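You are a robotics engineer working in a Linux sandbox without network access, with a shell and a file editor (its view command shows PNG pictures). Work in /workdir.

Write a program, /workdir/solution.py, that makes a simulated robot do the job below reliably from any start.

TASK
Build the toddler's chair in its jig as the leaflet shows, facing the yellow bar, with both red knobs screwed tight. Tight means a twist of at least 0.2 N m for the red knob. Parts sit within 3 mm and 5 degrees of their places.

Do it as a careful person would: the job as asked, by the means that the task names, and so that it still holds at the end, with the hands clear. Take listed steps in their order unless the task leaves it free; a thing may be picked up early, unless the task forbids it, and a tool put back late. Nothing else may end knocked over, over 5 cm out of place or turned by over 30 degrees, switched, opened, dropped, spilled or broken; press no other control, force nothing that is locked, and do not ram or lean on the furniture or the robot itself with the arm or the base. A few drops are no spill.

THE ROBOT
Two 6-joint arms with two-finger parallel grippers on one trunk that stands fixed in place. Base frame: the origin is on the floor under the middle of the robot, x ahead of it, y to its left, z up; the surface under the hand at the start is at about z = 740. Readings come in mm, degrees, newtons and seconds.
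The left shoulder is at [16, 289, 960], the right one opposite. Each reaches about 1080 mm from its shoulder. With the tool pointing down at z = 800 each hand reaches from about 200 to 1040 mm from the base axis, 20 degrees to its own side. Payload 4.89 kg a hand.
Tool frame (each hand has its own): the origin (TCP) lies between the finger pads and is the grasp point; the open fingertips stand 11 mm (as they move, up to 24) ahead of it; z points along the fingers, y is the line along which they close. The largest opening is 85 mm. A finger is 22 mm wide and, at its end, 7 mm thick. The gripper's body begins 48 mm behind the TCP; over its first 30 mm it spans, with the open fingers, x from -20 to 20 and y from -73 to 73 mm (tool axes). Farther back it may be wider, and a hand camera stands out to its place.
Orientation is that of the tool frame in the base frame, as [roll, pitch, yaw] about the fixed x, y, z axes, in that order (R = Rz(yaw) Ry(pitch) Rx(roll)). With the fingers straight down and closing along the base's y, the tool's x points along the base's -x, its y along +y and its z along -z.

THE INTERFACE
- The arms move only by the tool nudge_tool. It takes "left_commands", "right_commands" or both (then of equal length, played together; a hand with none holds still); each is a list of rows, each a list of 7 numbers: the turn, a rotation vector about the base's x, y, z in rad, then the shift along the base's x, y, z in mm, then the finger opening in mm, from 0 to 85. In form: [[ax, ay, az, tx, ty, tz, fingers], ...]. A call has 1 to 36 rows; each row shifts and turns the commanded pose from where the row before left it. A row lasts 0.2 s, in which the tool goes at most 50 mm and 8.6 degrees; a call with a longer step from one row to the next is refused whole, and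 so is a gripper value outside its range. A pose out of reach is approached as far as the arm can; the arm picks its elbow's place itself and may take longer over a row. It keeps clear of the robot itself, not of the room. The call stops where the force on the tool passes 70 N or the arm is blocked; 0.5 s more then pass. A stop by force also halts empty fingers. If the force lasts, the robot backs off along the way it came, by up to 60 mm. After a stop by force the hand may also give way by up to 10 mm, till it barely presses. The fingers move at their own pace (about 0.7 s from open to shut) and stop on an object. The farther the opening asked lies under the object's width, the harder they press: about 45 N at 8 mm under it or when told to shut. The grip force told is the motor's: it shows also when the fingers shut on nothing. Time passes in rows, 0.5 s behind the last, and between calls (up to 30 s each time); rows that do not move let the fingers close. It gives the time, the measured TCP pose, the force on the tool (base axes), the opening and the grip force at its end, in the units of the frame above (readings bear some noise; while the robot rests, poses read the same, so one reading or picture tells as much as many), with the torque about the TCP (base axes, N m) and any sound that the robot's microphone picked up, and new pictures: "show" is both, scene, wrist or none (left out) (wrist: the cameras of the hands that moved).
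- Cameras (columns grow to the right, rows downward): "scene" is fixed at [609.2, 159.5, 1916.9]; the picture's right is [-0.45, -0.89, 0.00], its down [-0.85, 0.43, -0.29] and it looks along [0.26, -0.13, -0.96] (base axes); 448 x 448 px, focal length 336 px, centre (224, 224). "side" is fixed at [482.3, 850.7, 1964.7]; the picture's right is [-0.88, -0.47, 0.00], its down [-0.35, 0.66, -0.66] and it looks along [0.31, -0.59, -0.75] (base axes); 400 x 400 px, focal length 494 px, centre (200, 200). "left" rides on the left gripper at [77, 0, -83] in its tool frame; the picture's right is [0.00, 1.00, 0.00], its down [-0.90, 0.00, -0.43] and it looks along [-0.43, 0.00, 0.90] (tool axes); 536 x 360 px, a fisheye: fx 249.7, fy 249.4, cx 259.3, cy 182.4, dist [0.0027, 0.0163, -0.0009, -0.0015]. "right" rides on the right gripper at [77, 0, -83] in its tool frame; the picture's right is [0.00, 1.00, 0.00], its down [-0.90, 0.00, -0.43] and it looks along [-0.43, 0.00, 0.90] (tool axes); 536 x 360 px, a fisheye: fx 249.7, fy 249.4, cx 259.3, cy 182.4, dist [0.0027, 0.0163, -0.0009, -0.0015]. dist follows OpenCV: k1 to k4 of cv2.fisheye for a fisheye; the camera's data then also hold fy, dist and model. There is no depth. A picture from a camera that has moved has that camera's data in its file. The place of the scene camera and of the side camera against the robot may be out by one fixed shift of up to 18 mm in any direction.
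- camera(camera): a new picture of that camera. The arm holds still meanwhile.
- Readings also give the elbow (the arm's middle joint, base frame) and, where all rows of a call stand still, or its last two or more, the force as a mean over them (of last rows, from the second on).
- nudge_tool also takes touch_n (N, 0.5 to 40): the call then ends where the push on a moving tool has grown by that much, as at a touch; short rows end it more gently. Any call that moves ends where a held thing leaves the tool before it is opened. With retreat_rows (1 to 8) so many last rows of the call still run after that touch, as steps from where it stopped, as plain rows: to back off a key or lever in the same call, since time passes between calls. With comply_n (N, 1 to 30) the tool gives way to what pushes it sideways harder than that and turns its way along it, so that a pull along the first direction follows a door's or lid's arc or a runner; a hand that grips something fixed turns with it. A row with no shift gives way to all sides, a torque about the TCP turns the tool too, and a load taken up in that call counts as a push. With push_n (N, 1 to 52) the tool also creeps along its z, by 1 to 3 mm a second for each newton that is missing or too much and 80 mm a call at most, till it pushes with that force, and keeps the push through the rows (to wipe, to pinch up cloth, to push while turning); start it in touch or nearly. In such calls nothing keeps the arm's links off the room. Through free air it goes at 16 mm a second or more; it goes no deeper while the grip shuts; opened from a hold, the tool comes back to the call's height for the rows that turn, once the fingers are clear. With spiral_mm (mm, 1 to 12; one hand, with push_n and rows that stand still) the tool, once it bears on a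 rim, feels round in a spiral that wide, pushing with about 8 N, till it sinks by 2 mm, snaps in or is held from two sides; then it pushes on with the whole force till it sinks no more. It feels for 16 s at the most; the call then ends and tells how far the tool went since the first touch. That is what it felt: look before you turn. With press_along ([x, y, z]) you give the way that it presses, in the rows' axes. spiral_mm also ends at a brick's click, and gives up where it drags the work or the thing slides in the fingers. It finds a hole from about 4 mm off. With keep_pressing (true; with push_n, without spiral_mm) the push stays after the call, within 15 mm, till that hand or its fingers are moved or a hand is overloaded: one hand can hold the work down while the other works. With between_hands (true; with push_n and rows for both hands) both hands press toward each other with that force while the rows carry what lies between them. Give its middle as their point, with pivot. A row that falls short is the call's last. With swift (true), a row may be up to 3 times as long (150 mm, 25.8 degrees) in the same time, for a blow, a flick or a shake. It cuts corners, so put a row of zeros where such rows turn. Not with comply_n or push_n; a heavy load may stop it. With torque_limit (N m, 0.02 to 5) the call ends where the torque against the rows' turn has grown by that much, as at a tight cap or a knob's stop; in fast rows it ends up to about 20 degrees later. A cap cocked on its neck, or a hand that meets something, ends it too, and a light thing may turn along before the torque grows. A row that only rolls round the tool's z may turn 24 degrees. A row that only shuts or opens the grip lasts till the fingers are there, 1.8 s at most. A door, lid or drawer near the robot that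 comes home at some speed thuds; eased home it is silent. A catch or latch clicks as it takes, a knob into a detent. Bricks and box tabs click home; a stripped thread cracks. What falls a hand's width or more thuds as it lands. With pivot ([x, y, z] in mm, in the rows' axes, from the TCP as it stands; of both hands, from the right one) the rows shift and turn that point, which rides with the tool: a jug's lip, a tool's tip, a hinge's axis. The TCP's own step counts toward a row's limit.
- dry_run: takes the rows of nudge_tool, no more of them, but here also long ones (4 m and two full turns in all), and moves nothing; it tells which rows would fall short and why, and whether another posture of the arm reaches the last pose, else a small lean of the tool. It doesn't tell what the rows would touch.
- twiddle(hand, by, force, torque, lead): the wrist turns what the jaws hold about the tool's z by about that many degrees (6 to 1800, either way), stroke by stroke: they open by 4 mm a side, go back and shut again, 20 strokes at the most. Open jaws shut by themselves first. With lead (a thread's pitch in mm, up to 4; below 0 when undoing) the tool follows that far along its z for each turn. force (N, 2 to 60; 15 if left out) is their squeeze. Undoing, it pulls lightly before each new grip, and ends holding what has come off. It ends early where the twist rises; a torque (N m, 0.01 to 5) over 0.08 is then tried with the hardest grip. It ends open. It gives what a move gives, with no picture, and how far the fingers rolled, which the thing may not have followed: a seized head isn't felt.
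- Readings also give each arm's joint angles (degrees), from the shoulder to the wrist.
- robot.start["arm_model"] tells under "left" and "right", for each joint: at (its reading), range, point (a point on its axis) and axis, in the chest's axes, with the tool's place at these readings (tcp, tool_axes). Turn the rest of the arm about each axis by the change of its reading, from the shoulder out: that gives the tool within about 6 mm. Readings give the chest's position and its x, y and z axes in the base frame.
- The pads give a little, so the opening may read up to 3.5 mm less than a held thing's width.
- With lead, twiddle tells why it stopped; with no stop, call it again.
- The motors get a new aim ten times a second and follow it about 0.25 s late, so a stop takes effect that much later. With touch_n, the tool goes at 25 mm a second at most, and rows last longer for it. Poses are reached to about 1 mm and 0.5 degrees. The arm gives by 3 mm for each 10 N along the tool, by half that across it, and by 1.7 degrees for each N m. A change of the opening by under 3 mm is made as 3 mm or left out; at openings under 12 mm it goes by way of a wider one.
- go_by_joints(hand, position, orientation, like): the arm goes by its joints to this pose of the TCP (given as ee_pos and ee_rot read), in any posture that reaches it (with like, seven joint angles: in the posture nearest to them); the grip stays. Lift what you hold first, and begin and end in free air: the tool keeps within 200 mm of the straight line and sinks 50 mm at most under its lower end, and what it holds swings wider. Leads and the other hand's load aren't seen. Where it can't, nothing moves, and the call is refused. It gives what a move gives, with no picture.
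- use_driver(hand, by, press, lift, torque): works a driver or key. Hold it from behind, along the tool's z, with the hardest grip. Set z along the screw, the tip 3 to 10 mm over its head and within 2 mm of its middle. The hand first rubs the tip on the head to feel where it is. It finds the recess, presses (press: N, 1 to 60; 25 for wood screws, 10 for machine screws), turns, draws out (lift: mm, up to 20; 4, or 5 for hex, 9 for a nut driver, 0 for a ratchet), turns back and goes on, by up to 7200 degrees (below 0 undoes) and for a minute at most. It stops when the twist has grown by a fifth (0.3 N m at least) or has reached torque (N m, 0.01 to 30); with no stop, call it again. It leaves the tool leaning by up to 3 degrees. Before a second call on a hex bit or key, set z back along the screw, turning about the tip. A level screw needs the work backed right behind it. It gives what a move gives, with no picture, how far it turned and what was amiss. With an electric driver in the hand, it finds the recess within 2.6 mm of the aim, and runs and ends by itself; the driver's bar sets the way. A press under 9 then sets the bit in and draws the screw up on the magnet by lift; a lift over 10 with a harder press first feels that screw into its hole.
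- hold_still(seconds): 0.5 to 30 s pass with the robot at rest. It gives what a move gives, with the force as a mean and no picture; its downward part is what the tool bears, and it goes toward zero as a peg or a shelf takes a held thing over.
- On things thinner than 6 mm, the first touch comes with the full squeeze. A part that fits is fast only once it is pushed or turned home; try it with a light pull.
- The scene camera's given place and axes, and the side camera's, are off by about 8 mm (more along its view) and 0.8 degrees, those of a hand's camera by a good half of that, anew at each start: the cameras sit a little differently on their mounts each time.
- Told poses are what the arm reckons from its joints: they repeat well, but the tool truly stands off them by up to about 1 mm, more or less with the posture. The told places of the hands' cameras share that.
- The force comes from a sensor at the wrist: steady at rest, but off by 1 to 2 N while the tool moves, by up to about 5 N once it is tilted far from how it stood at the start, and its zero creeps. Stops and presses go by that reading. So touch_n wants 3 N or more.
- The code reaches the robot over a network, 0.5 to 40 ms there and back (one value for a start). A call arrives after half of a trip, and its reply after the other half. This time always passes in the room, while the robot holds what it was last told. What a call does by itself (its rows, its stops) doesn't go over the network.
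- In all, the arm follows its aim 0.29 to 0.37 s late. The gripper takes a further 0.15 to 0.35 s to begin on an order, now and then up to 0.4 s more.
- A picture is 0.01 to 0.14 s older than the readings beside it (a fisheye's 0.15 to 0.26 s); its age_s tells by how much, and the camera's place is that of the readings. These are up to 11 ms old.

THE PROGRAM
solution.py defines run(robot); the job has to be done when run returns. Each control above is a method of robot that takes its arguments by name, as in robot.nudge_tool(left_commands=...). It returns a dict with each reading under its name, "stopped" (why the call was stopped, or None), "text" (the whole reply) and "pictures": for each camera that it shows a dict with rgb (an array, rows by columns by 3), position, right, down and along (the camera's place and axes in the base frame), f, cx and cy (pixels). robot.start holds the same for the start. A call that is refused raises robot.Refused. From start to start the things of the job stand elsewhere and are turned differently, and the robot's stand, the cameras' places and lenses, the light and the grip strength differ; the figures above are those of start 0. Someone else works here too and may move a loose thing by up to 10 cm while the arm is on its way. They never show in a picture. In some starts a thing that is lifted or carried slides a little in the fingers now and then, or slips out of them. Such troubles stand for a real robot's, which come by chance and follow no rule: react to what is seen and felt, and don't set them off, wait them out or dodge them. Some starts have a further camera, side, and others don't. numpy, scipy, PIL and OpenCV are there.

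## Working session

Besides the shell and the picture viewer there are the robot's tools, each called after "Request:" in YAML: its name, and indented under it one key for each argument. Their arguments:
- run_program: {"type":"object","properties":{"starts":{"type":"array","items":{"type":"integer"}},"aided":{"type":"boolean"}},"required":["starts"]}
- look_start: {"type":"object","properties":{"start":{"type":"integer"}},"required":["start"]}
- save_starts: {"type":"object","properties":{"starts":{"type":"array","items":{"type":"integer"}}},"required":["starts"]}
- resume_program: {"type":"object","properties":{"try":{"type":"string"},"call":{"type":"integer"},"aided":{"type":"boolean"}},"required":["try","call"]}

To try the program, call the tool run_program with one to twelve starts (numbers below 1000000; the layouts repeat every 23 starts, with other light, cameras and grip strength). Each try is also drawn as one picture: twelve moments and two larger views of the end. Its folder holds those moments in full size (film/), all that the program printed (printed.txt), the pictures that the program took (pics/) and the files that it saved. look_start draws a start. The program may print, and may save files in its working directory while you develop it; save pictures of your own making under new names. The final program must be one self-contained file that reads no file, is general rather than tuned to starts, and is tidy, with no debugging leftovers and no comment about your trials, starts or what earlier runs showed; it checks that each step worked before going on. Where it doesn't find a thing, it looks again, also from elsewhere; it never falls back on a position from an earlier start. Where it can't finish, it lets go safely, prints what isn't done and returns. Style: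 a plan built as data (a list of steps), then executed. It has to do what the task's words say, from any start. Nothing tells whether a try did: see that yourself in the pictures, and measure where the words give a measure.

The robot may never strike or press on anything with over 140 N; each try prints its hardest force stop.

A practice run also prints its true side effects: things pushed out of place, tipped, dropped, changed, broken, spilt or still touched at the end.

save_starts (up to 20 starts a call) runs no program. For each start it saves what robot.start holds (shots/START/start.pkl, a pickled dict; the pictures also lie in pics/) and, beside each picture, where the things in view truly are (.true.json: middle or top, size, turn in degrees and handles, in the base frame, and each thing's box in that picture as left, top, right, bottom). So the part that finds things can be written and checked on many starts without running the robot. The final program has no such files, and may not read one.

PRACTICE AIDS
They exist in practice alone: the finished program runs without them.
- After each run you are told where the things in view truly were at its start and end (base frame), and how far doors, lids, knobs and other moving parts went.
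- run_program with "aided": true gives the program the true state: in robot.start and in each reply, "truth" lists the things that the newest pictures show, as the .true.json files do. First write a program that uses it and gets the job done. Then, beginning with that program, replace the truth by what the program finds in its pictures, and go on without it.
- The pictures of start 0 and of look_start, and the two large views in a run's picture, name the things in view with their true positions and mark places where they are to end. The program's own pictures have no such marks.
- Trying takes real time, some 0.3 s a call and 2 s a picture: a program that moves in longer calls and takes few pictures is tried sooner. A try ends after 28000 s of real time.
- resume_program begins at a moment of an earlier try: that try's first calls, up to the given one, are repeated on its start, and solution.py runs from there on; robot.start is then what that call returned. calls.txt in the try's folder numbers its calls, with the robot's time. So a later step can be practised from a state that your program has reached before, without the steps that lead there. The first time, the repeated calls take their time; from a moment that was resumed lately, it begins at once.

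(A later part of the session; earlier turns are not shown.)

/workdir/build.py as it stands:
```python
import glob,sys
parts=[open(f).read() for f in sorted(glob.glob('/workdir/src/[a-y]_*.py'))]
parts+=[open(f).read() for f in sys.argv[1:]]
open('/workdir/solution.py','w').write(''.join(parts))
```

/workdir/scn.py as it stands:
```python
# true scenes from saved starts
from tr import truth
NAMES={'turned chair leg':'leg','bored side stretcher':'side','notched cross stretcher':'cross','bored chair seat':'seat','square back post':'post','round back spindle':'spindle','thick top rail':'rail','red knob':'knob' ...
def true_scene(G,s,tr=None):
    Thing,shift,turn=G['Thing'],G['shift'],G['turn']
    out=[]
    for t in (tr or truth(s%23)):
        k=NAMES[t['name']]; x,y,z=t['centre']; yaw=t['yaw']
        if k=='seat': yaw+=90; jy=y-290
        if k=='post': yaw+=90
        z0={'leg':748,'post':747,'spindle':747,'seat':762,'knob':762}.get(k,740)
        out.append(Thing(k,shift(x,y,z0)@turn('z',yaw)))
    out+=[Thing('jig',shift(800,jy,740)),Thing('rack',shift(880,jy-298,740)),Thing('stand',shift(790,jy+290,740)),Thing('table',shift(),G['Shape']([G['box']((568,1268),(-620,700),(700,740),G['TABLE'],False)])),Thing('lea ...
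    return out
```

```bash
cd /workdir && wc -l src/*.py hooks.py lib.py build.py && cat src/a_geom.py src/b_parts.py
```

```text
  269 src/a_geom.py
   86 src/b_parts.py
  276 src/c_vision.py
   63 src/d_arm.py
   98 src/e_search.py
   81 src/f_grasp.py
  227 src/g_plan.py
   78 src/h_cell.py
  435 src/i_job.py
   42 src/j_run.py
   55 hooks.py
   42 lib.py
    4 build.py
 1756 total
import collections
import copy
import functools
import itertools
import math

import cv2
import numpy as np
from scipy.sparse.csgraph import dijkstra
from scipy.spatial.transform import Rotation

# ---------------------------------------------------------------------------
# Poses (4 x 4 matrices, millimetres and degrees)
# ---------------------------------------------------------------------------

HANDS = ("left", "right")
UP = np.array([0.0, 0.0, 1.0])


def frame(position=(0, 0, 0), axes=None):
    pose = np.eye(4)
    pose[:3, 3] = position
    if axes is not None:
        pose[:3, :3] = axes
    return pose


def shift(x=0.0, y=0.0, z=0.0):
    return frame((x, y, z))


def turn(axis, degrees):
    i, j = {"x": (1, 2), "y": (2, 0), "z": (0, 1)}[axis]
    c, s = math.cos(math.radians(degrees)), math.sin(math.radians(degrees))
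    pose = np.eye(4)
    pose[i, i], pose[i, j], pose[j, i], pose[j, j] = c, -s, s, c
    return pose


def inverse(pose):
    return frame(-pose[:3, :3].T @ pose[:3, 3], pose[:3, :3].T)


def apply(pose, points):
    return np.asarray(points, float) @ pose[:3, :3].T + pose[:3, 3]


def twist(step):
    """The pose of a shift (mm) and a rotation vector (rad)."""
    return frame(step[:3], Rotation.from_rotvec(step[3:]).as_matrix())


def rotation_between(start, end):
    return Rotation.from_matrix(end[:3, :3] @ start[:3, :3].T).as_rotvec()


def gap_between(a, b):
    """Distance and angle between two poses."""
    return np.linalg.norm(a[:3, 3] - b[:3, 3]), math.degrees(np.linalg.norm(rotation_between(a, b)))


def between(start, end, shares):
    """Poses at these shares of the straight way from start to end."""
    shares = np.reshape(shares, (-1, 1))
    poses = np.tile(start, (len(shares), 1, 1))
    poses[:, :3, :3] = Rotation.from_rotvec(shares * rotation_between(start, end)).as_matrix() @ start[:3, :3]
    poses[:, :3, 3] += shares * (end[:3, 3] - start[:3, 3])
    return poses


def line(start, end, step=8.0, swing=3.0):
    """Poses on the straight way from start to end, at most step mm and swing degrees apart."""
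    distance, angle = gap_between(start, end)
    return between(start, end, np.linspace(0, 1, 1 + max(1, math.ceil(max(distance / step, angle / swing)))))


def about(point, rotation):
    """The motion that makes a rotation about a point."""
    return frame(point) @ rotation @ frame(-np.asarray(point, float))


def heading(pose):
    return math.degrees(math.atan2(pose[1, 0], pose[0, 0]))


def lean(pose):
    return math.degrees(math.acos(min(1.0, max(-1.0, pose[2, 2]))))


def other(hand):
    return HANDS[1 - HANDS.index(hand)]


def unit(vectors):
    return vectors / (np.linalg.norm(vectors, axis=-1, keepdims=True) + 1e-12)


def dot(a, b):
    return np.einsum("...k,...k->...", a, b)


def tool_pose(position, azimuth=0.0, tilt=0.0, roll=0.0):
    """Fingers leaning by tilt from straight down towards azimuth; at roll 0 the camera trails."""
    return frame(position) @ turn("z", azimuth) @ turn("y", 180 - tilt) @ turn("z", roll)


# ---------------------------------------------------------------------------
# Shapes, made of boxes and cylinders
# ---------------------------------------------------------------------------

WOOD, TABLE, GREY, WHITE, YELLOW, RED, METAL, ROBOT, HOLE, UNKNOWN = range(10)


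class Solid:
    def __init__(self, pose, half, material, is_round=False, edges=True):
        self.pose, self.half, self.material = pose, np.array(half, float), material
        self.is_round, self.edges = is_round, edges

    def skin(self):
        """Points that cover the surface."""
        xs, ys, zs = (np.linspace(-h, h, 2 + int(h / 3.6)) for h in self.half)
        if self.is_round:
            a = np.linspace(0, 2 * math.pi, 6 + int(self.half[0] * 0.8), endpoint=False)
            ring = self.half[0] * np.c_[np.cos(a), np.sin(a)]
            cap = [(x, y) for x in xs for y in ys if math.hypot(x, y) < self.half[0]]
        else:
            ring = [(x, y) for x in xs for y in ys if x in xs[[0, -1]] or y in ys[[0, -1]]]
            cap = list(itertools.product(xs[1:-1], ys[1:-1]))
        return apply(self.pose, [(*p, z) for p in ring for z in zs] + [(*p, z) for p in cap for z in zs[[0, -1]]])

    def edge_samples(self, eye, spacing):
        """Points and tangents on the edges, and on the outline of a round side as seen from eye."""
        points, tangents = [], []
        if self.is_round:
            radius, height = self.half[0], self.half[2]
            a = np.linspace(0, 2 * math.pi, max(12, int(9 * radius / spacing)), endpoint=False)
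            for z in (-height, height) if self.edges != "sides" else ():
                points.append(np.c_[radius * np.cos(a), radius * np.sin(a), np.full(len(a), z)])
                tangents.append(np.c_[-np.sin(a), np.cos(a), np.zeros(len(a))])
            x, y, _ = apply(inverse(self.pose), eye)
            for side in (-1, 1) if self.material != HOLE else ():
                a = math.atan2(y, x) + side * math.acos(min(1.0, radius / (math.hypot(x, y) + 1e-9)))
                z = stations(height, spacing)
                points.append(np.c_[np.tile([radius * math.cos(a), radius * math.sin(a)], (len(z), 1)), z])
                tangents.append(np.tile(UP, (len(z), 1)))
        else:
            for axis, signs in itertools.product(range(3), itertools.product((-1, 1), repeat=2)):
                places = stations(self.half[axis], spacing)
                points.append(np.tile(self.half * np.insert(signs, axis, 0), (len(places), 1)))
                points[-1][:, axis] = places
                tangents.append(np.tile(np.eye(3)[axis], (len(places), 1)))
        return apply(self.pose, np.vstack(points)), np.vstack(tangents) @ self.pose[:3, :3].T


def stations(half, spacing):
    """Sample places along an edge, kept off its corners."""
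    count = max(1, round((2 * half - 2) / spacing))
    return ((np.arange(count) + 0.5) / count * 2 - 1) * max(half - 1, 0)


def box(x, y, z, material=WOOD, edges=True):
    """A box from its ranges; a single number is a width about zero."""
    ranges = np.array([(-r / 2, r / 2) if np.isscalar(r) else sorted(r) for r in (x, y, z)], float)
    return Solid(frame(ranges.mean(1)), (ranges[:, 1] - ranges[:, 0]) / 2, material, False, edges)


def rod(diameter, z, at=(0, 0), material=WOOD, edges=True):
    half = (diameter / 2, diameter / 2, abs(z[1] - z[0]) / 2)
    return Solid(shift(at[0], at[1], (z[0] + z[1]) / 2), half, material, True, edges)


class Body:
    """Surface points gathered in bunches, with a ball round each bunch and one round all."""

    def __init__(self, points):
        label = np.unique(np.floor(points / 24), axis=0, return_inverse=True)[1].ravel()
        sizes = np.bincount(label)
        self.points = np.array([np.resize(points[label == k], (sizes.max(), 3)) for k in range(len(sizes))])
        self.centres = (self.points.min(1) + self.points.max(1)) / 2
        self.radii = np.linalg.norm(self.points - self.centres[:, None], axis=2).max(1)
        self.middle = (points.min(0) + points.max(0)) / 2
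        self.radius = np.linalg.norm(points - self.middle, axis=1).max()


class Shape:
    def __init__(self, solids, holes=()):
        self.solids, self.holes = list(solids), list(holes)

    def skin(self):
        return np.vstack([solid.skin() for solid in self.solids])

    def body(self):
        return Body(self.skin)

    def edge_samples(self, eye, spacing):
        samples = [solid.edge_samples(eye, spacing) for solid in self.solids + self.holes if solid.edges]
        return tuple(np.vstack(column) for column in zip(*samples))


class Thing:
    """A shape with a pose: in the base frame, or in the tool frame of the hand that holds it."""

    def __init__(self, kind, pose, shape=None, hand=None):
        self.kind, self.pose, self.shape, self.hand = kind, pose, shape or SHAPES[kind], hand


class Solids:
    """The solids of several (thing, pose) pairs as arrays, for rays and distances."""

    def __init__(self, posed, holes=False):
        rows = [(index, pose @ s.pose, s) for index, (thing, pose) in enumerate(posed)
                for s in (thing.shape.holes if holes else thing.shape.solids)]
        poses = np.array([r[1] for r in rows]).reshape(-1, 4, 4)
        self.owner = np.array([r[0] for r in rows], int)
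        self.axes, self.centre = poses[:, :3, :3], poses[:, :3, 3]
        self.half = np.array([r[2].half for r in rows]).reshape(-1, 3)
        self.is_round = np.array([r[2].is_round for r in rows], bool)
        self.material = np.array([r[2].material for r in rows], int)

    def distances(self, points, which=slice(None)):
        """Signed distances, as chosen solids by points; each solid may have points of its own."""
        local = np.abs((points - self.centre[which][:, None]) @ self.axes[which])
        is_round = self.is_round[which]
        local[is_round, :, 0] = np.hypot(local[is_round, :, 0], local[is_round, :, 1])
        local[is_round, :, 1] = -1e3
        over = local - self.half[which][:, None]
        outside = np.maximum(over, 0)
        return np.sqrt(np.einsum("spk,spk->sp", outside, outside)) + np.minimum(over.max(2), 0)

    def clearances(self, body, poses, limit):
        """How far the body stays from all solids at each pose, up to limit."""
        result = np.full(len(poses), float(limit))
        axes, places = poses[:, :3, :3].transpose(0, 2, 1), poses[:, None, :3, 3]
        solid, pose = np.nonzero(self.distances((body.middle @ axes) + places[:, 0]) < body.radius + limit)
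        pair, bunch = np.nonzero(self.distances(body.centres @ axes[pose] + places[pose], solid) < body.radii + limit)
        solid, pose = solid[pair], pose[pair]
        np.minimum.at(result, pose, self.distances(body.points[bunch] @ axes[pose] + places[pose], solid).min(1))
        return result

    def cast(self, eye, rays):
        """For each ray: distance of the first hit, its solid (-1 for none) and how far the face looks up."""
        best, index, facing = np.full(len(rays), np.inf), np.full(len(rays), -1), np.zeros(len(rays))
        towards = self.centre - eye
        ahead = rays @ towards.T
        size = np.einsum("sk,sk->s", self.half, self.half)
        near = np.einsum("sk,sk->s", towards, towards) - np.maximum(ahead, 0) ** 2 < size
        for s in np.flatnonzero(near.any(0)):
            which = np.flatnonzero(near[:, s])
            origin, d = -towards[s] @ self.axes[s], rays[which] @ self.axes[s]
            d[np.abs(d) < 1e-9] = 1e-9
            t0, t1 = (-self.half[s] - origin) / d, (self.half[s] - origin) / d
            enter, leave = np.minimum(t0, t1), np.maximum(t0, t1)
            if self.is_round[s]:
                a, b = d[:, 0] ** 2 + d[:, 1] ** 2, d[:, :2] @ origin[:2]
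                disc = b * b - a * (origin[:2] @ origin[:2] - self.half[s, 0] ** 2)
                root = np.sqrt(np.maximum(disc, 0))
                enter[:, :2] = np.where(disc > 0, (-b - root) / a, np.inf)[:, None]
                leave[:, :2] = ((-b + root) / a)[:, None]
            face, t = enter.argmax(1), enter.max(1)
            hit = (t < leave.min(1)) & (t > 0) & (t < best[which])
            up = -np.sign(d[np.arange(len(d)), face]) * self.axes[s][2, face]
            if self.is_round[s]:
                side = (origin[:2] + np.where(hit, t, 0)[:, None] * d[:, :2]) @ self.axes[s][2, :2] / self.half[s, 0]
                up = np.where(face < 2, side, up)
            which = which[hit]
            best[which], index[which], facing[which] = t[hit], s, up[hit]
        return best, index, facing


# ---------------------------------------------------------------------------
# The kit. Each part has z up and its origin in the middle of its underside.
# The jig's x points from the yellow bar to the chair's back.
# ---------------------------------------------------------------------------

TABLE_Z = 740.0
LEG_SPOTS = [(70, 85), (70, -85), (-70, 85), (-70, -85)]
BACK_X, POST_Y, SPINDLE_Y = 101.0, (96.0, -96.0), (48.0, 0.0, -48.0)
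SEAT_X = 10.0
RACK_SOCKETS = ([("leg", shift(-36, y, 8)) for y in (130, 64, -2, -68)]
                + [("post", shift(36, y, 7)) for y in (130, 64)]
                + [("spindle", shift(36, y, 7)) for y in (-7, -69, -131)])


def bore(diameter, z, at=(0, 0)):
    return rod(diameter, z, at, HOLE)


SHAPES = {
    "leaflet": Shape([Solid(turn("y", 30) @ shift(1.5, 0, 153), (1.5, 215, 153), WHITE),
                      box((2, 150), 426, (0, 1), WHITE, False)]),
    "jig": Shape([box(200, 236, (0, 26), GREY), box((-116, -100), 120, (0, 28), YELLOW)],
                 [bore(29, (6, 26), at) for at in LEG_SPOTS]),
    "rack": Shape([box((-60, 59), (-160, 156), (0, 22), WHITE), box((-118, -60), (-160, -108), (0, 22), WHITE)]),
    "stand": Shape([box(174, (44, 58), (0, 22), WHITE), box(174, (-58, -44), (0, 22), WHITE),
                    box(60, 88, (0, 3), METAL, False)]),
    "leg": Shape([rod(28, (0, 50)), rod(22, (50, 133.5)), rod(15, (133.5, 149.5))]),
    "side": Shape([box(180, 36, (0, 8)), box((12.5, 90), 36, (8, 16)), box((-90, -12.5), 36, (8, 16))],
                  [bore(23, (0, 16), (x, 0)) for x in (-70, 70)]),
    "cross": Shape([box(226, 24, (8, 16)), box(133, 24, (0, 8)), box((103.5, 113), 24, (0, 8)),
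                    box((-113, -103.5), 24, (0, 8))]),
    "seat": Shape([box(220, 232, (0, 16))],
                  [bore(15.5, (0, 16), (x - SEAT_X, y)) for x, y in LEG_SPOTS]
                  + [bore(10.4, (0, 16), (BACK_X - SEAT_X, y)) for y in SPINDLE_Y]
                  + [Solid(shift(BACK_X - SEAT_X, y, 8), (7.4, 7.4, 8), HOLE) for y in POST_Y]),
    "post": Shape([box(14, 14, (0, 15)), box(22, 22, (15, 165)), rod(13, (165, 197)),
                   rod(5.5, (197, 211), material=METAL)]),
    "spindle": Shape([rod(10, (1, 15)), rod(15.4, (15, 40)), rod(17, (40, 65), edges="sides"),
                      rod(17.8, (65, 115), edges="sides"), rod(17, (115, 140), edges="sides"),
                      rod(15.4, (140, 165)), rod(10, (165, 179))]),
    "rail": Shape([box(232, 24, (0, 34))],
                  [bore(14, (0, 34), (x, 0)) for x in POST_Y] + [bore(11, (0, 15), (x, 0)) for x in SPINDLE_Y]),
    "knob": Shape([rod(27, (3, 18), material=RED, edges="sides"), rod(21, (0, 3), material=RED),
                   rod(21, (18, 22), material=RED, edges=False), rod(15, (22, 25), material=RED)]),
}
KIT = {"seat": 1, "leg": 4, "post": 2, "spindle": 3, "side": 2, "cross": 1, "rail": 1, "knob": 2}
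PEGS, BARS = ("leg", "post", "spindle"), ("side", "cross", "rail")
SYMMETRY = {"leg": 24, "side": 2, "cross": 2, "seat": 1, "spindle": 24, "post": 4, "rail": 2, "knob": 24}

# The attitudes in which each part can rest, the usual one first.
TIPS = {kind: [turn("x", angle) for angle in angles] for kind, angles in {
    "leg": (0, 92), "post": (0, 90), "spindle": (0, 90), "side": (0, 180, 90), "cross": (0, 180, 90),
    "rail": (0, 90, 180), "seat": (0, 180), "knob": (0, 180, 90)}.items()}


def pad_tip(opening):
    """How far the fingertips stand ahead of the TCP."""
    return math.sqrt(57.15 ** 2 - (opening / 2 - 5.3) ** 2) - 32.6


def link(start, end, width, side):
    """A gripper link between two (y, z) points of the tool frame."""
    (y0, z0), (y1, z1) = start, end
    slope = math.degrees(math.atan2(z1 - z0, side * (y1 - y0)))
    pose = shift(0, side * (y0 + y1) / 2, (z0 + z1) / 2) @ turn("x", slope)
    return Solid(pose, (width / 2, math.hypot(y1 - y0, z1 - z0) / 2 + 4, 6.5), ROBOT)


@functools.lru_cache(maxsize=None)
def gripper_shape(opening):
    """The gripper with its camera, in the tool frame."""
    y, tip = opening / 2, pad_tip(opening)
    heel, openings = tip - 37.5, (0, 25, 40, 85)
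    knuckle = np.interp(opening, openings, (56, 61, 62.5, 63)), -np.interp(opening, openings, (67, 74, 78, 90))
    solids = [box(36, 44, (-70, -48), ROBOT), box(40, 86, (-105, -64), ROBOT), rod(76, (-200, -104), material=ROBOT),
              box((-57, -30), 34, (-125, -83), ROBOT),
              Solid(shift(82, 0, -100) @ turn("y", -25), (14, 17, 13), ROBOT),
              Solid(shift(53, 0, -118) @ turn("y", -25), (18, 12, 5), ROBOT)]
    for side in (-1, 1):
        solids += [box(22, (side * y, side * (y + 7)), (heel, tip), ROBOT),
                   box(20, (side * (y + 7), side * (y + 13)), (heel, tip - 6), ROBOT),
                   link((y + 7, heel - 4), (y + 27, heel - 12), 29, side),
                   link((y + 27, heel - 12), knuckle, 29, side), link((y + 7, heel - 7), (13, -85), 40, side)]
    return Shape(solids)
```

```bash
cd /workdir && cat src/c_vision.py src/d_arm.py src/e_search.py
```

```text
# ---------------------------------------------------------------------------
# Vision: the edges of the shapes are fitted to the colour edges of pictures
# ---------------------------------------------------------------------------

# Ranges of log red/green, log blue/green and log green, counted from the colour of the table.
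LOOKS = {WOOD: ((0.72, 1.3), (-0.95, -0.03), (-1.0, 9)), TABLE: ((-9, 0.28), (-0.2, 0.08), (-1.8, 0.7)),
         GREY: ((0.33, 0.7), (0.07, 0.3), (-1.4, 0.4)), WHITE: ((0.55, 0.95), (-0.05, 0.25), (0.0, 9)),
         YELLOW: ((0.6, 1.3), (-9, -0.95), (-0.7, 9)), RED: ((1.45, 9), (-0.6, 0.3), (-3, 1))}
LOOK_SLACK = (0.1, 0.06, 0.4)


class Offset:
    """A small unknown pose: of a tool against its told pose, or of a camera against its told place."""

    def __init__(self):
        self.pose = np.eye(4)


class Camera(Offset):
    table_colour = None


class View:
    """One picture of a hand's camera, with the told tool poses, their offsets and the robot's shape at that moment."""

    def __init__(self, picture, hand, camera, tools, offsets, robot):
        self.picture, self.hand, self.camera = picture, hand, camera
        self.tools, self.offsets, self.robot = tools, offsets, robot
        axes = np.array([picture["right"], picture["down"], picture["along"]], float).T
        self.mount = inverse(tools[hand]) @ frame(picture["position"], Rotation.from_matrix(axes).as_matrix())
        self.light = cv2.GaussianBlur((np.asarray(picture["rgb"], np.float32) / 255) ** 2.2, (0, 0), 0.6)
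        red, green, blue = np.log(self.light + 0.004).transpose(2, 0, 1)
        self.colour = np.dstack([red - green, blue - green, green])

    def likeness(self):
        """How much each pixel looks like each material."""
        colour = self.colour - self.camera.table_colour
        burnt = self.light[..., 1] > 0.97
        colour[burnt, 1] = np.minimum(colour[burnt, 1], -0.04)
        likeness = np.ones(colour.shape[:2] + (UNKNOWN + 1,), np.float32)
        for material, ranges in LOOKS.items():
            low, high = np.array(ranges, np.float32).T
            beyond = np.maximum(np.maximum(low - colour, colour - high), 0) / np.float32(LOOK_SLACK)
            likeness[..., material] = np.exp(-dot(beyond, beyond))
        return likeness

    def imagined(self, tools, offsets, robot):
        """The same camera with the arms elsewhere, to foresee what it would show."""
        view = copy.copy(self)
        view.tools, view.offsets, view.robot = tools, offsets, robot
        return view

    def tool(self, hand):
        return np.eye(4) if hand is None else self.tools[hand] @ self.offsets[hand].pose

    def eye(self):
        return self.tool(self.hand) @ self.mount @ self.camera.pose

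    def pose_of(self, thing):
        return self.tool(thing.hand) @ thing.pose

    def bend(self, angle):
        return angle * np.polyval([*self.picture["dist"][::-1], 1.0], np.minimum(angle, 1.5) ** 2)

    def project(self, points):
        p, local = self.picture, apply(inverse(self.eye()), points)
        radius = np.hypot(local[..., 0], local[..., 1]) + 1e-9
        scale = self.bend(np.arctan2(radius, local[..., 2])) / radius
        return local[..., :2] * scale[..., None] * (p["f"], p["fy"]) + (p["cx"], p["cy"])

    def rays(self, pixels):
        p, angles = self.picture, np.linspace(0, 1.5, 150)
        flat = (pixels - (p["cx"], p["cy"])) / (p["f"], p["fy"])
        angle = np.interp(np.linalg.norm(flat, axis=-1), self.bend(angles), angles)[..., None]
        return np.concatenate([np.sin(angle) * unit(flat), np.cos(angle)], -1) @ self.eye()[:3, :3].T

    def covers(self, pixels, margin=4):
        (height, width), x, y = self.light.shape[:2], pixels[..., 0], pixels[..., 1]
        in_circle = np.hypot(x - self.picture["cx"], y - self.picture["cy"]) < 1.04 * self.picture["f"] - margin
        return in_circle & (x >= margin) & (y >= margin) & (x < width - 1 - margin) & (y < height - 1 - margin)

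    def looks_like(self, pixels, material):
        height, width = self.light.shape[:2]
        x, y = np.clip(pixels[..., 0] + 0.5, 0, width - 1), np.clip(pixels[..., 1] + 0.5, 0, height - 1)
        return self.likeness[y.astype(int), x.astype(int), material]


def sample(image, pixels):
    """The image at a two-dimensional array of pixels."""
    return cv2.remap(image, np.asarray(pixels, np.float32), None, cv2.INTER_LINEAR, borderMode=cv2.BORDER_REPLICATE)


class Expected:
    """What a view should show, given the things that are known."""

    def __init__(self, view, things):
        self.things = list(things) + view.robot
        posed = [(thing, view.pose_of(thing)) for thing in self.things]
        self.solids, self.holes = Solids(posed), Solids(posed, holes=True)
        self.eye = view.eye()[:3, 3]

    def along(self, rays):
        """Distance, index of the thing, material and shade that each ray meets."""
        distance, index, facing = self.solids.cast(self.eye, rays)
        owner = np.where(index < 0, -1, self.solids.owner[index])
        material = np.where(index < 0, UNKNOWN, self.solids.material[index])
        points = self.eye + rays * (np.minimum(distance, 1e5)[:, None] + 0.05)
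        for thing in np.intersect1d(owner, self.holes.owner):
            which = np.flatnonzero(owner == thing)
            material[which[self.holes.distances(points[which], self.holes.owner == thing).min(0) < 0]] = HOLE
        return distance, owner, material, np.where(material == HOLE, -2.0, facing)


class Edges:
    """Samples of those edges of a thing that a view should show clearly, and where the picture has them."""

    def __init__(self, view, thing, expected):
        self.view, self.thing = view, thing
        pose, eye, focal = view.pose_of(thing), expected.eye, view.picture["f"]
        spacing = 4 * max(np.linalg.norm(apply(pose, thing.shape.body.middle) - eye), 110) / focal
        local, tangents = thing.shape.edge_samples(apply(inverse(pose), eye), min(spacing, 8.0))
        keep = view.covers(view.project(apply(pose, local)))
        local, tangents = local[keep], tangents[keep] @ pose[:3, :3].T
        points = apply(pose, local)
        distance, rays = np.linalg.norm(points - eye, axis=1), unit(points - eye)
        across = unit(np.cross(rays, tangents))
        probes = unit(rays + np.array([-1.2, 1.2, -3.2, 3.2])[:, None, None] / focal * across).reshape(-1, 3)
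        far, owner, material, shade = (a.reshape(4, -1) for a in expected.along(probes))
        own, slack = owner[:2] == expected.things.index(thing), 5 + 5 * distance / focal
        on_hole = (material[:2] == HOLE).any(0)
        by_shade = (material[0] == material[1]) | on_hole
        keep = (far[:2] > distance - slack).all(0) & (own & (far[:2] < distance + slack)).any(0)
        keep &= ((material[:2] == material[2:]) & (np.abs(shade[:2] - shade[2:]) < 0.5)).all(0)
        keep &= (material != ROBOT).all(0) & (own.all(0) | ~on_hole)
        keep &= ~by_shade | (np.abs(shade[1] - shade[0]) > 0.5)
        self.local, self.materials, self.on_hole = local[keep], material[:2, keep], on_hole[keep]
        self.brighter = np.where(by_shade, np.sign(shade[1] - shade[0]), 0)[keep]
        self.is_crease = (own.all(0) & (material[0] == material[1]))[keep]
        self.found, self.weight = view.project(points[keep]), np.full(keep.sum(), 0.3)
        way = unit(view.project(points[keep] + 0.1 * tangents[keep]) - self.found)
        self.normal = np.c_[-way[:, 1], way[:, 0]]
        self.normal *= np.sign(dot(view.project(points[keep] + 0.1 * across[keep]) - self.found, self.normal))[:, None]

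    def points(self):
        return apply(self.view.pose_of(self.thing), self.local)

    def merit(self, pixels):
        """How much the picture looks like each sample's edge at these pixels (places by samples)."""
        before, behind = pixels - 2.3 * self.normal, pixels + 2.3 * self.normal
        change = np.sqrt(sample(self.view.light, behind)) - np.sqrt(sample(self.view.light, before))
        contrast = np.where(self.brighter == 0, np.linalg.norm(change, axis=-1), 0.58 * self.brighter * change.sum(-1))
        fits = [0.12 + 0.88 * self.view.looks_like(side, material) for side, material in zip((before, behind), self.materials)]
        return np.sqrt(np.clip(contrast / 0.25, 0, 1)) * fits[0] * fits[1]

    def match(self, reach):
        """Find the picture's edge within reach pixels of each sample."""
        pixels = self.view.project(self.points())
        offsets = np.arange(-reach - 1.5, reach + 1.51, 0.5)
        lines = pixels + offsets[:, None, None] * self.normal
        profile = sum(sample(self.view.light, lines + k * self.normal[:, ::-1] * (1, -1)) for k in (-1, 0, 1))
        rise, offsets = np.linalg.norm(profile[4:] - profile[:-4], axis=2), offsets[3:-3]
        before, here, behind = rise[:-2], rise[1:-1], rise[2:]
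        merit = np.where((here >= before) & (here > behind), self.merit(lines[3:-3]), 0)
        best = (merit * np.exp(-0.5 * (offsets[:, None] / reach) ** 2)).argmax(0), np.arange(len(pixels))
        summit = np.clip((before - behind) / np.minimum(before - 2 * here + behind, -1e-6), -1, 1)[best]
        self.found = pixels + (offsets[best[0]] + 0.25 * summit)[:, None] * self.normal
        self.weight = np.clip((merit[best] - 0.2) / 0.5, 0, 1) * np.where(self.is_crease, 0.5, 1.0)

    def misses(self):
        return dot(self.view.project(self.points()) - self.found, self.normal)

    def confirmed(self):
        return (np.abs(self.misses()) < 1.3) & (self.weight > 0.05)

    def movers(self):
        """What moves these samples in the picture: (owner, its pivot in the base frame, sign)."""
        view, thing = self.view, self.thing
        movers = [(thing, view.tool(thing.hand) @ pivot_of(thing), 1), (view.camera, view.tool(view.hand) @ view.mount, -1),
                  (view.offsets[view.hand], view.tools[view.hand], -1)]
        return movers + ([(view.offsets[thing.hand], view.tools[thing.hand], 1)] if thing.hand else [])


def edges_of(views, chosen, things):
    expected = [Expected(view, things) for view in views]
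    edges = [Edges(view, thing, scene) for view, scene in zip(views, expected) for thing in chosen]
    return [e for e in edges if len(e.local)]


def support(edges, thing):
    """The share of a thing's edge samples that the pictures confirm, and their number."""
    confirmed = np.concatenate([e.confirmed() for e in edges if e.thing is thing] + [[]])
    return confirmed.sum() / (len(confirmed) + 3), len(confirmed)


def pivot_of(owner):
    """A loose thing turns about its middle and the base's axes, all else about the frame that carries it."""
    is_loose = isinstance(owner, Thing) and owner.hand is None
    return frame(apply(owner.pose, owner.shape.body.middle)) if is_loose else np.eye(4)


def spreads(x=0.0, y=0.0, z=0.0, roll=0.0, pitch=0.0, yaw=0.0):
    """How far a pose may be off along and about its pivot's axes; zero holds it fixed."""
    return np.array([x, y, z, *np.radians([roll, pitch, yaw])])


def slopes(points, directions, movers, free):
    """How far the points move along the directions for each spread of the free poses."""
    jacobian = np.zeros((len(points), len(free), 6))
    for owner, pivot, sign in movers:
        if owner in free:
            own = sign * directions @ pivot[:3, :3]
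            jacobian[:, list(free).index(owner)] += np.c_[own, np.cross(apply(inverse(pivot), points), own)] * free[owner]
    return jacobian.reshape(len(points), -1)


def equations(edges, free, tolerance):
    """The normal equations for the free poses; misses over tolerance pixels count little."""
    system, pull = np.eye(6 * len(free)), np.zeros(6 * len(free))
    for e in edges:
        points = e.points()
        nudged = e.view.project(points + 0.02 * np.vstack([np.zeros(3), np.eye(3)])[:, None])
        jacobian = slopes(points, dot(nudged[1:] - nudged[0], e.normal).T / 0.02, e.movers(), free)
        miss = dot(nudged[0] - e.found, e.normal)
        weight = e.weight / (1 + (miss / tolerance) ** 2) ** 2
        system += jacobian.T @ (weight[:, None] * jacobian)
        pull -= jacobian.T @ (weight * miss)
    return system, pull


def fit(views, chosen, free, things, reaches=(7, 4, 2.5)):
    """Move the poses in free (owner: spreads) till the chosen things match the views; returns their edges."""
    spent, edges = np.zeros(6 * len(free)), []
    for reach in reaches:
        edges = edges_of(views, chosen, things)
        for e in edges:
            e.match(reach)
        for scale in (0.6, 0.35, 0.2):
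            system, pull = equations(edges, free, max(0.9, scale * reach))
            steps = np.linalg.solve(system, pull - spent)
            spent += steps
            for owner, step in zip(free, steps.reshape(-1, 6)):
                pivot = pivot_of(owner)
                owner.pose = pivot @ twist(step * free[owner]) @ inverse(pivot) @ owner.pose
    return edges


def doubt(edges, part, free):
    """How far off a fit to these edges would still leave the held part, in mm."""
    view = edges[0].view
    points = np.repeat(apply(view.pose_of(part), part.shape.body.centres), 3, 0)
    movers = [(part, view.tool(part.hand), 1), (view.offsets[part.hand], view.tools[part.hand], 1)]
    jacobian = slopes(points, np.resize(np.diag([1, 1, 0.4]), points.shape), movers, free)
    return math.sqrt(3 * np.mean(dot(jacobian @ np.linalg.inv(equations(edges, free, 1.0)[0]), jacobian)))


def sweep(views, thing, things, steps):
    """Move the thing by the step (shift and rotation vector about its pivot) that suits the pictures best."""
    pivot = pivot_of(thing)
    moves = np.tile(np.eye(4), (len(steps), 1, 1))
    moves[:, :3, :3], moves[:, :3, 3] = Rotation.from_rotvec(steps[:, 3:]).as_matrix(), steps[:, :3]
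    poses, score = pivot @ moves @ inverse(pivot) @ thing.pose, np.zeros(len(steps))
    for e in edges_of(views, [thing], things):
        for start in range(0, len(poses), 1000):
            placed = e.view.tool(thing.hand) @ poses[start:start + 1000]
            pixels = e.view.project(e.local @ placed[:, :3, :3].transpose(0, 2, 1) + placed[:, None, :3, 3])
            score[start:start + 1000] += (e.merit(pixels) * e.view.covers(pixels)).sum(1)
    thing.pose = poses[score.argmax()]


def grid(extent, step):
    """All steps within extent (spreads) at the given spacing."""
    axes = [np.linspace(-e, e, 1 + 2 * round(e / s)) if e else [0.0] for e, s in zip(extent, step)]
    return np.array(list(itertools.product(*axes)))


# ---------------------------------------------------------------------------
# The arms: where their links lie for a pose of the tool
# ---------------------------------------------------------------------------

SHOULDER = {"left": np.array([60.0, 420.0, 960.0]), "right": np.array([60.0, -420.0, 960.0])}
UPPER_ARM, FOREARM, WRIST_OFFSET, WRIST_LINK, TOOL_LENGTH = 425.0, 392.0, 134.0, 100.0, 242.0


class Postures:
    """The arm of one hand at each of several tool poses; spare is positive where the pose is within reach."""

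    def __init__(self, hand, poses):
        poses = np.asarray(poses).reshape(-1, 4, 4)
        side, shoulder = (1 if hand == "left" else -1), SHOULDER[hand]
        x, z = poses[:, :3, 0], poses[:, :3, 2]
        wrist = poses[:, :3, 3] - TOOL_LENGTH * z
        out = wrist - shoulder
        radius = np.maximum(np.hypot(out[:, 0], out[:, 1]), WRIST_OFFSET + 1)
        swing = np.arctan2(out[:, 1], out[:, 0]) + side * np.arcsin(WRIST_OFFSET / radius)
        ahead = np.c_[np.cos(swing), np.sin(swing), np.zeros(len(swing))]
        normal = np.cross(UP, ahead)
        hinge = unit(np.cross(z, normal))
        bend = wrist - WRIST_LINK * hinge
        forearm_end = bend + side * WRIST_OFFSET * normal
        forward, rise = dot(forearm_end - shoulder, ahead), forearm_end[:, 2] - shoulder[2]
        stretch = np.hypot(forward, rise)
        cosine = (stretch ** 2 + UPPER_ARM ** 2 - FOREARM ** 2) / (2 * stretch * UPPER_ARM)
        upper = np.arctan2(forward, rise) - np.arccos(np.clip(cosine, -1, 1))
        elbow = shoulder + UPPER_ARM * (np.sin(upper)[:, None] * ahead + np.cos(upper)[:, None] * UP)
        pitch = np.degrees(np.arctan2(dot(forearm_end - elbow, ahead), (forearm_end - elbow)[:, 2]) % (2 * math.pi)
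                           + np.arctan2(hinge[:, 2], dot(hinge, ahead)))
        sideways = np.degrees(np.arcsin(np.clip(dot(z, normal), -1, 1)))
        roll = np.degrees(np.arccos(np.clip(dot(-hinge, x), -1, 1)))
        self.spare = np.min([UPPER_ARM + FOREARM - 4 - stretch, stretch - 280, radius - 260, 3 * (168 - roll),
                             4 * (72 - np.abs(sideways)), 3 * (pitch + 55), 3 * (269 - pitch)], 0)
        inward = -side * normal
        self.links = [(shoulder + 138 * inward, elbow + 138 * inward, 62), (elbow, elbow + 138 * inward, 62),
                      (elbow, forearm_end, 44), (forearm_end - 45 * inward, bend, 52),
                      (bend - 15 * hinge, wrist, 45), (wrist - 20 * z, wrist + 60 * z, 42)]

    def clearances(self, solids, limit):
        """How far the links from the elbow on stay from the solids at each pose, up to limit."""
        result = np.full(len(self.spare), float(limit))
        for start, end, radius in self.links[1:]:
            length = np.linalg.norm(end[0] - start[0])
            near = (solids.distances((start + end) / 2) < length / 2 + radius + limit).any(1)
            if near.any():
                balls = start + np.linspace(0, 1, 2 + int(length / 25))[:, None, None] * (end - start)
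                gaps = solids.distances(balls.reshape(-1, 3), near).min(0).reshape(balls.shape[:2])
                result = np.minimum(result, gaps.min(0) - radius)
        return result

    def shape(self):
        """The links at the first pose."""
        solids = []
        for start, end, radius in self.links:
            z = unit(end[0] - start[0])
            x = unit(np.cross(z, (0.3, 0.5, 0.8)))
            pose = frame((start[0] + end[0]) / 2, np.c_[x, np.cross(z, x), z])
            solids.append(Solid(pose, (radius, radius, np.linalg.norm(end[0] - start[0]) / 2 + 0.7 * radius), ROBOT, True))
        return Shape(solids)


# ---------------------------------------------------------------------------
# Search: where on a level does a thing lie?
# ---------------------------------------------------------------------------

CELL = 3.0
LEVEL = np.stack(np.meshgrid(np.arange(480, 1230, CELL), np.arange(-780, 780, CELL), [0.0]), -1)[:, :, 0]


def table_colour(views):
    """The colour of the least reddish large area on the table's level."""
    spots = LEVEL[60:-60:4, 50:-40:4] + TABLE_Z * UP
    colours = np.vstack([sample(v.colour, v.project(spots))[v.covers(v.project(spots))] for v in views])
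    return np.median(colours[colours[:, 0] < np.percentile(colours[:, 0], 5) + 0.5], 0)


def table_top(views):
    """The table, as far as its colour reaches to the front and to the sides."""
    pixels = [view.project(LEVEL + TABLE_Z * UP) for view in views]
    votes = sum(view.looks_like(p, TABLE) * view.covers(p) for view, p in zip(views, pixels))
    area = cv2.morphologyEx((votes > 1.5).astype(np.uint8), cv2.MORPH_OPEN, np.ones((5, 5)))
    labels, stats = cv2.connectedComponentsWithStats(area)[1:3]
    x, y, _ = LEVEL[labels == 1 + stats[1:, cv2.CC_STAT_AREA].argmax()].T
    front, sides = np.percentile(x, 0.5) - 4, np.percentile(y, (0.2, 99.8))
    return Thing("table", np.eye(4), Shape([box((front, front + 700), sides, (TABLE_Z - 40, TABLE_Z), TABLE, False)]))


def level_map(views, things, materials, z):
    """For each spot of a level: how much it looks like the materials and unlike known things, and how well it is seen."""
    total, count = np.zeros(LEVEL.shape[:2]), np.zeros(LEVEL.shape[:2])
    for view in views:
        height, width = view.light.shape[:2]
        rays = view.rays(np.stack(np.meshgrid(np.arange(0, width, 4), np.arange(0, height, 4)), -1))
        distance, _, known, _ = (a.reshape(rays.shape[:2]) for a in Expected(view, things).along(rays.reshape(-1, 3)))
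        distance = np.where(np.isin(known, materials + (UNKNOWN,)), 0, distance).astype(np.float32)
        pixels, away = view.project(LEVEL + z * UP), np.linalg.norm(LEVEL + z * UP - view.eye()[:3, 3], axis=2)
        free = sample(cv2.erode(distance, np.ones((2, 2))), pixels / 4 + 0.5) > 0.96 * away
        weight = (view.covers(pixels) & free) * (400 / away) ** 2
        behind = cv2.remap(known.astype(np.uint8), np.float32(pixels / 4), None, cv2.INTER_NEAREST)
        looks = np.max([view.looks_like(pixels, material) for material in materials], 0)
        total += weight * looks * (1 - view.looks_like(pixels, behind))
        count += weight
    return np.float32(total / (count + 0.1)), np.float32(count / (count + 0.1))


def resting(kind, tip, floor):
    """The pose of a thing that rests on a floor, tipped by a rotation, with its middle over the origin."""
    shape = SHAPES[kind]
    middle = apply(tip, shape.body.middle)
    return shift(-middle[0], -middle[1], floor - apply(tip, shape.skin)[:, 2].min()) @ tip


def placings(kind, rest, views, things, count):
    """The likeliest poses of a resting thing, from how its cross-section matches a level map."""
    shape = SHAPES[kind]
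    heights = apply(rest, shape.skin)[:, 2]
    z, material = heights.min() + (np.ptp(heights) / 2 if np.ptp(heights) < 50 else 2), shape.solids[0].material
    looks, seen = level_map(views, things, (WHITE, WOOD) if material == WHITE else (material,), z)
    reach = np.arange(-1, 1.001, 1 / math.ceil((shape.body.radius + 28) / CELL))
    reach *= CELL * (len(reach) // 2)
    spots = np.stack(np.meshgrid(reach, reach, [z]), -1).reshape(-1, 3)
    upright = rest[2, 2] > 0.99
    yaws = np.arange(0, 360 / SYMMETRY.get(kind, 1) if upright else 360, 4 if np.ptp(spots[:, 0]) > 90 else 30)
    scores = []
    for yaw in yaws:
        gaps = Solids([(Thing(kind, rest), turn("z", yaw) @ rest)]).distances(spots).min(0).reshape(len(reach), -1)
        inside, ring = gaps < 1, np.abs(gaps - 10 - 0.6 * (z - heights.min())) < 6
        scores.append(cv2.filter2D(looks - 0.3 * seen, -1, inside / inside.sum(), borderType=cv2.BORDER_CONSTANT)
                      - cv2.filter2D(looks, -1, 0.7 * ring / ring.sum(), borderType=cv2.BORDER_CONSTANT))
    scores, poses = np.array(scores), []
    while len(poses) < count and scores.max() > 0.08:
        k, row, column = np.unravel_index(scores.argmax(), scores.shape)
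        poses.append(frame(LEVEL[row, column]) @ turn("z", yaws[k]) @ rest)
        alike = np.minimum(np.abs(yaws - yaws[k]), yaws[-1] - np.abs(yaws - yaws[k])) < 30
        scores[alike, max(row - 12, 0):row + 13, max(column - 12, 0):column + 13] = 0
    return poses


def find(kind, rests, views, things, also_free=None):
    """The thing of this kind that the views confirm best, with its share of confirmed edges.

    The poses in also_free (owner: spreads) are fitted along with it.
    """
    also_free = also_free or {}
    before = {owner: owner.pose for owner in also_free}
    best = (0.0, None, before)
    for pose in [pose for rest in rests for pose in placings(kind, rest, views, things, 6)]:
        thing = Thing(kind, pose)
        edges = fit(views, [thing], {thing: spreads(20, 20, yaw=8), **also_free}, things + [thing], (16, 10, 6, 4, 2.5))
        share, count = support(edges, thing)
        if share > best[0] and count > 15:
            best = (share, thing, {owner: owner.pose for owner in also_free})
        for owner in also_free:
            owner.pose = before[owner]
    for owner in also_free:
        owner.pose = best[2][owner]
    return best[1], best[0]
```

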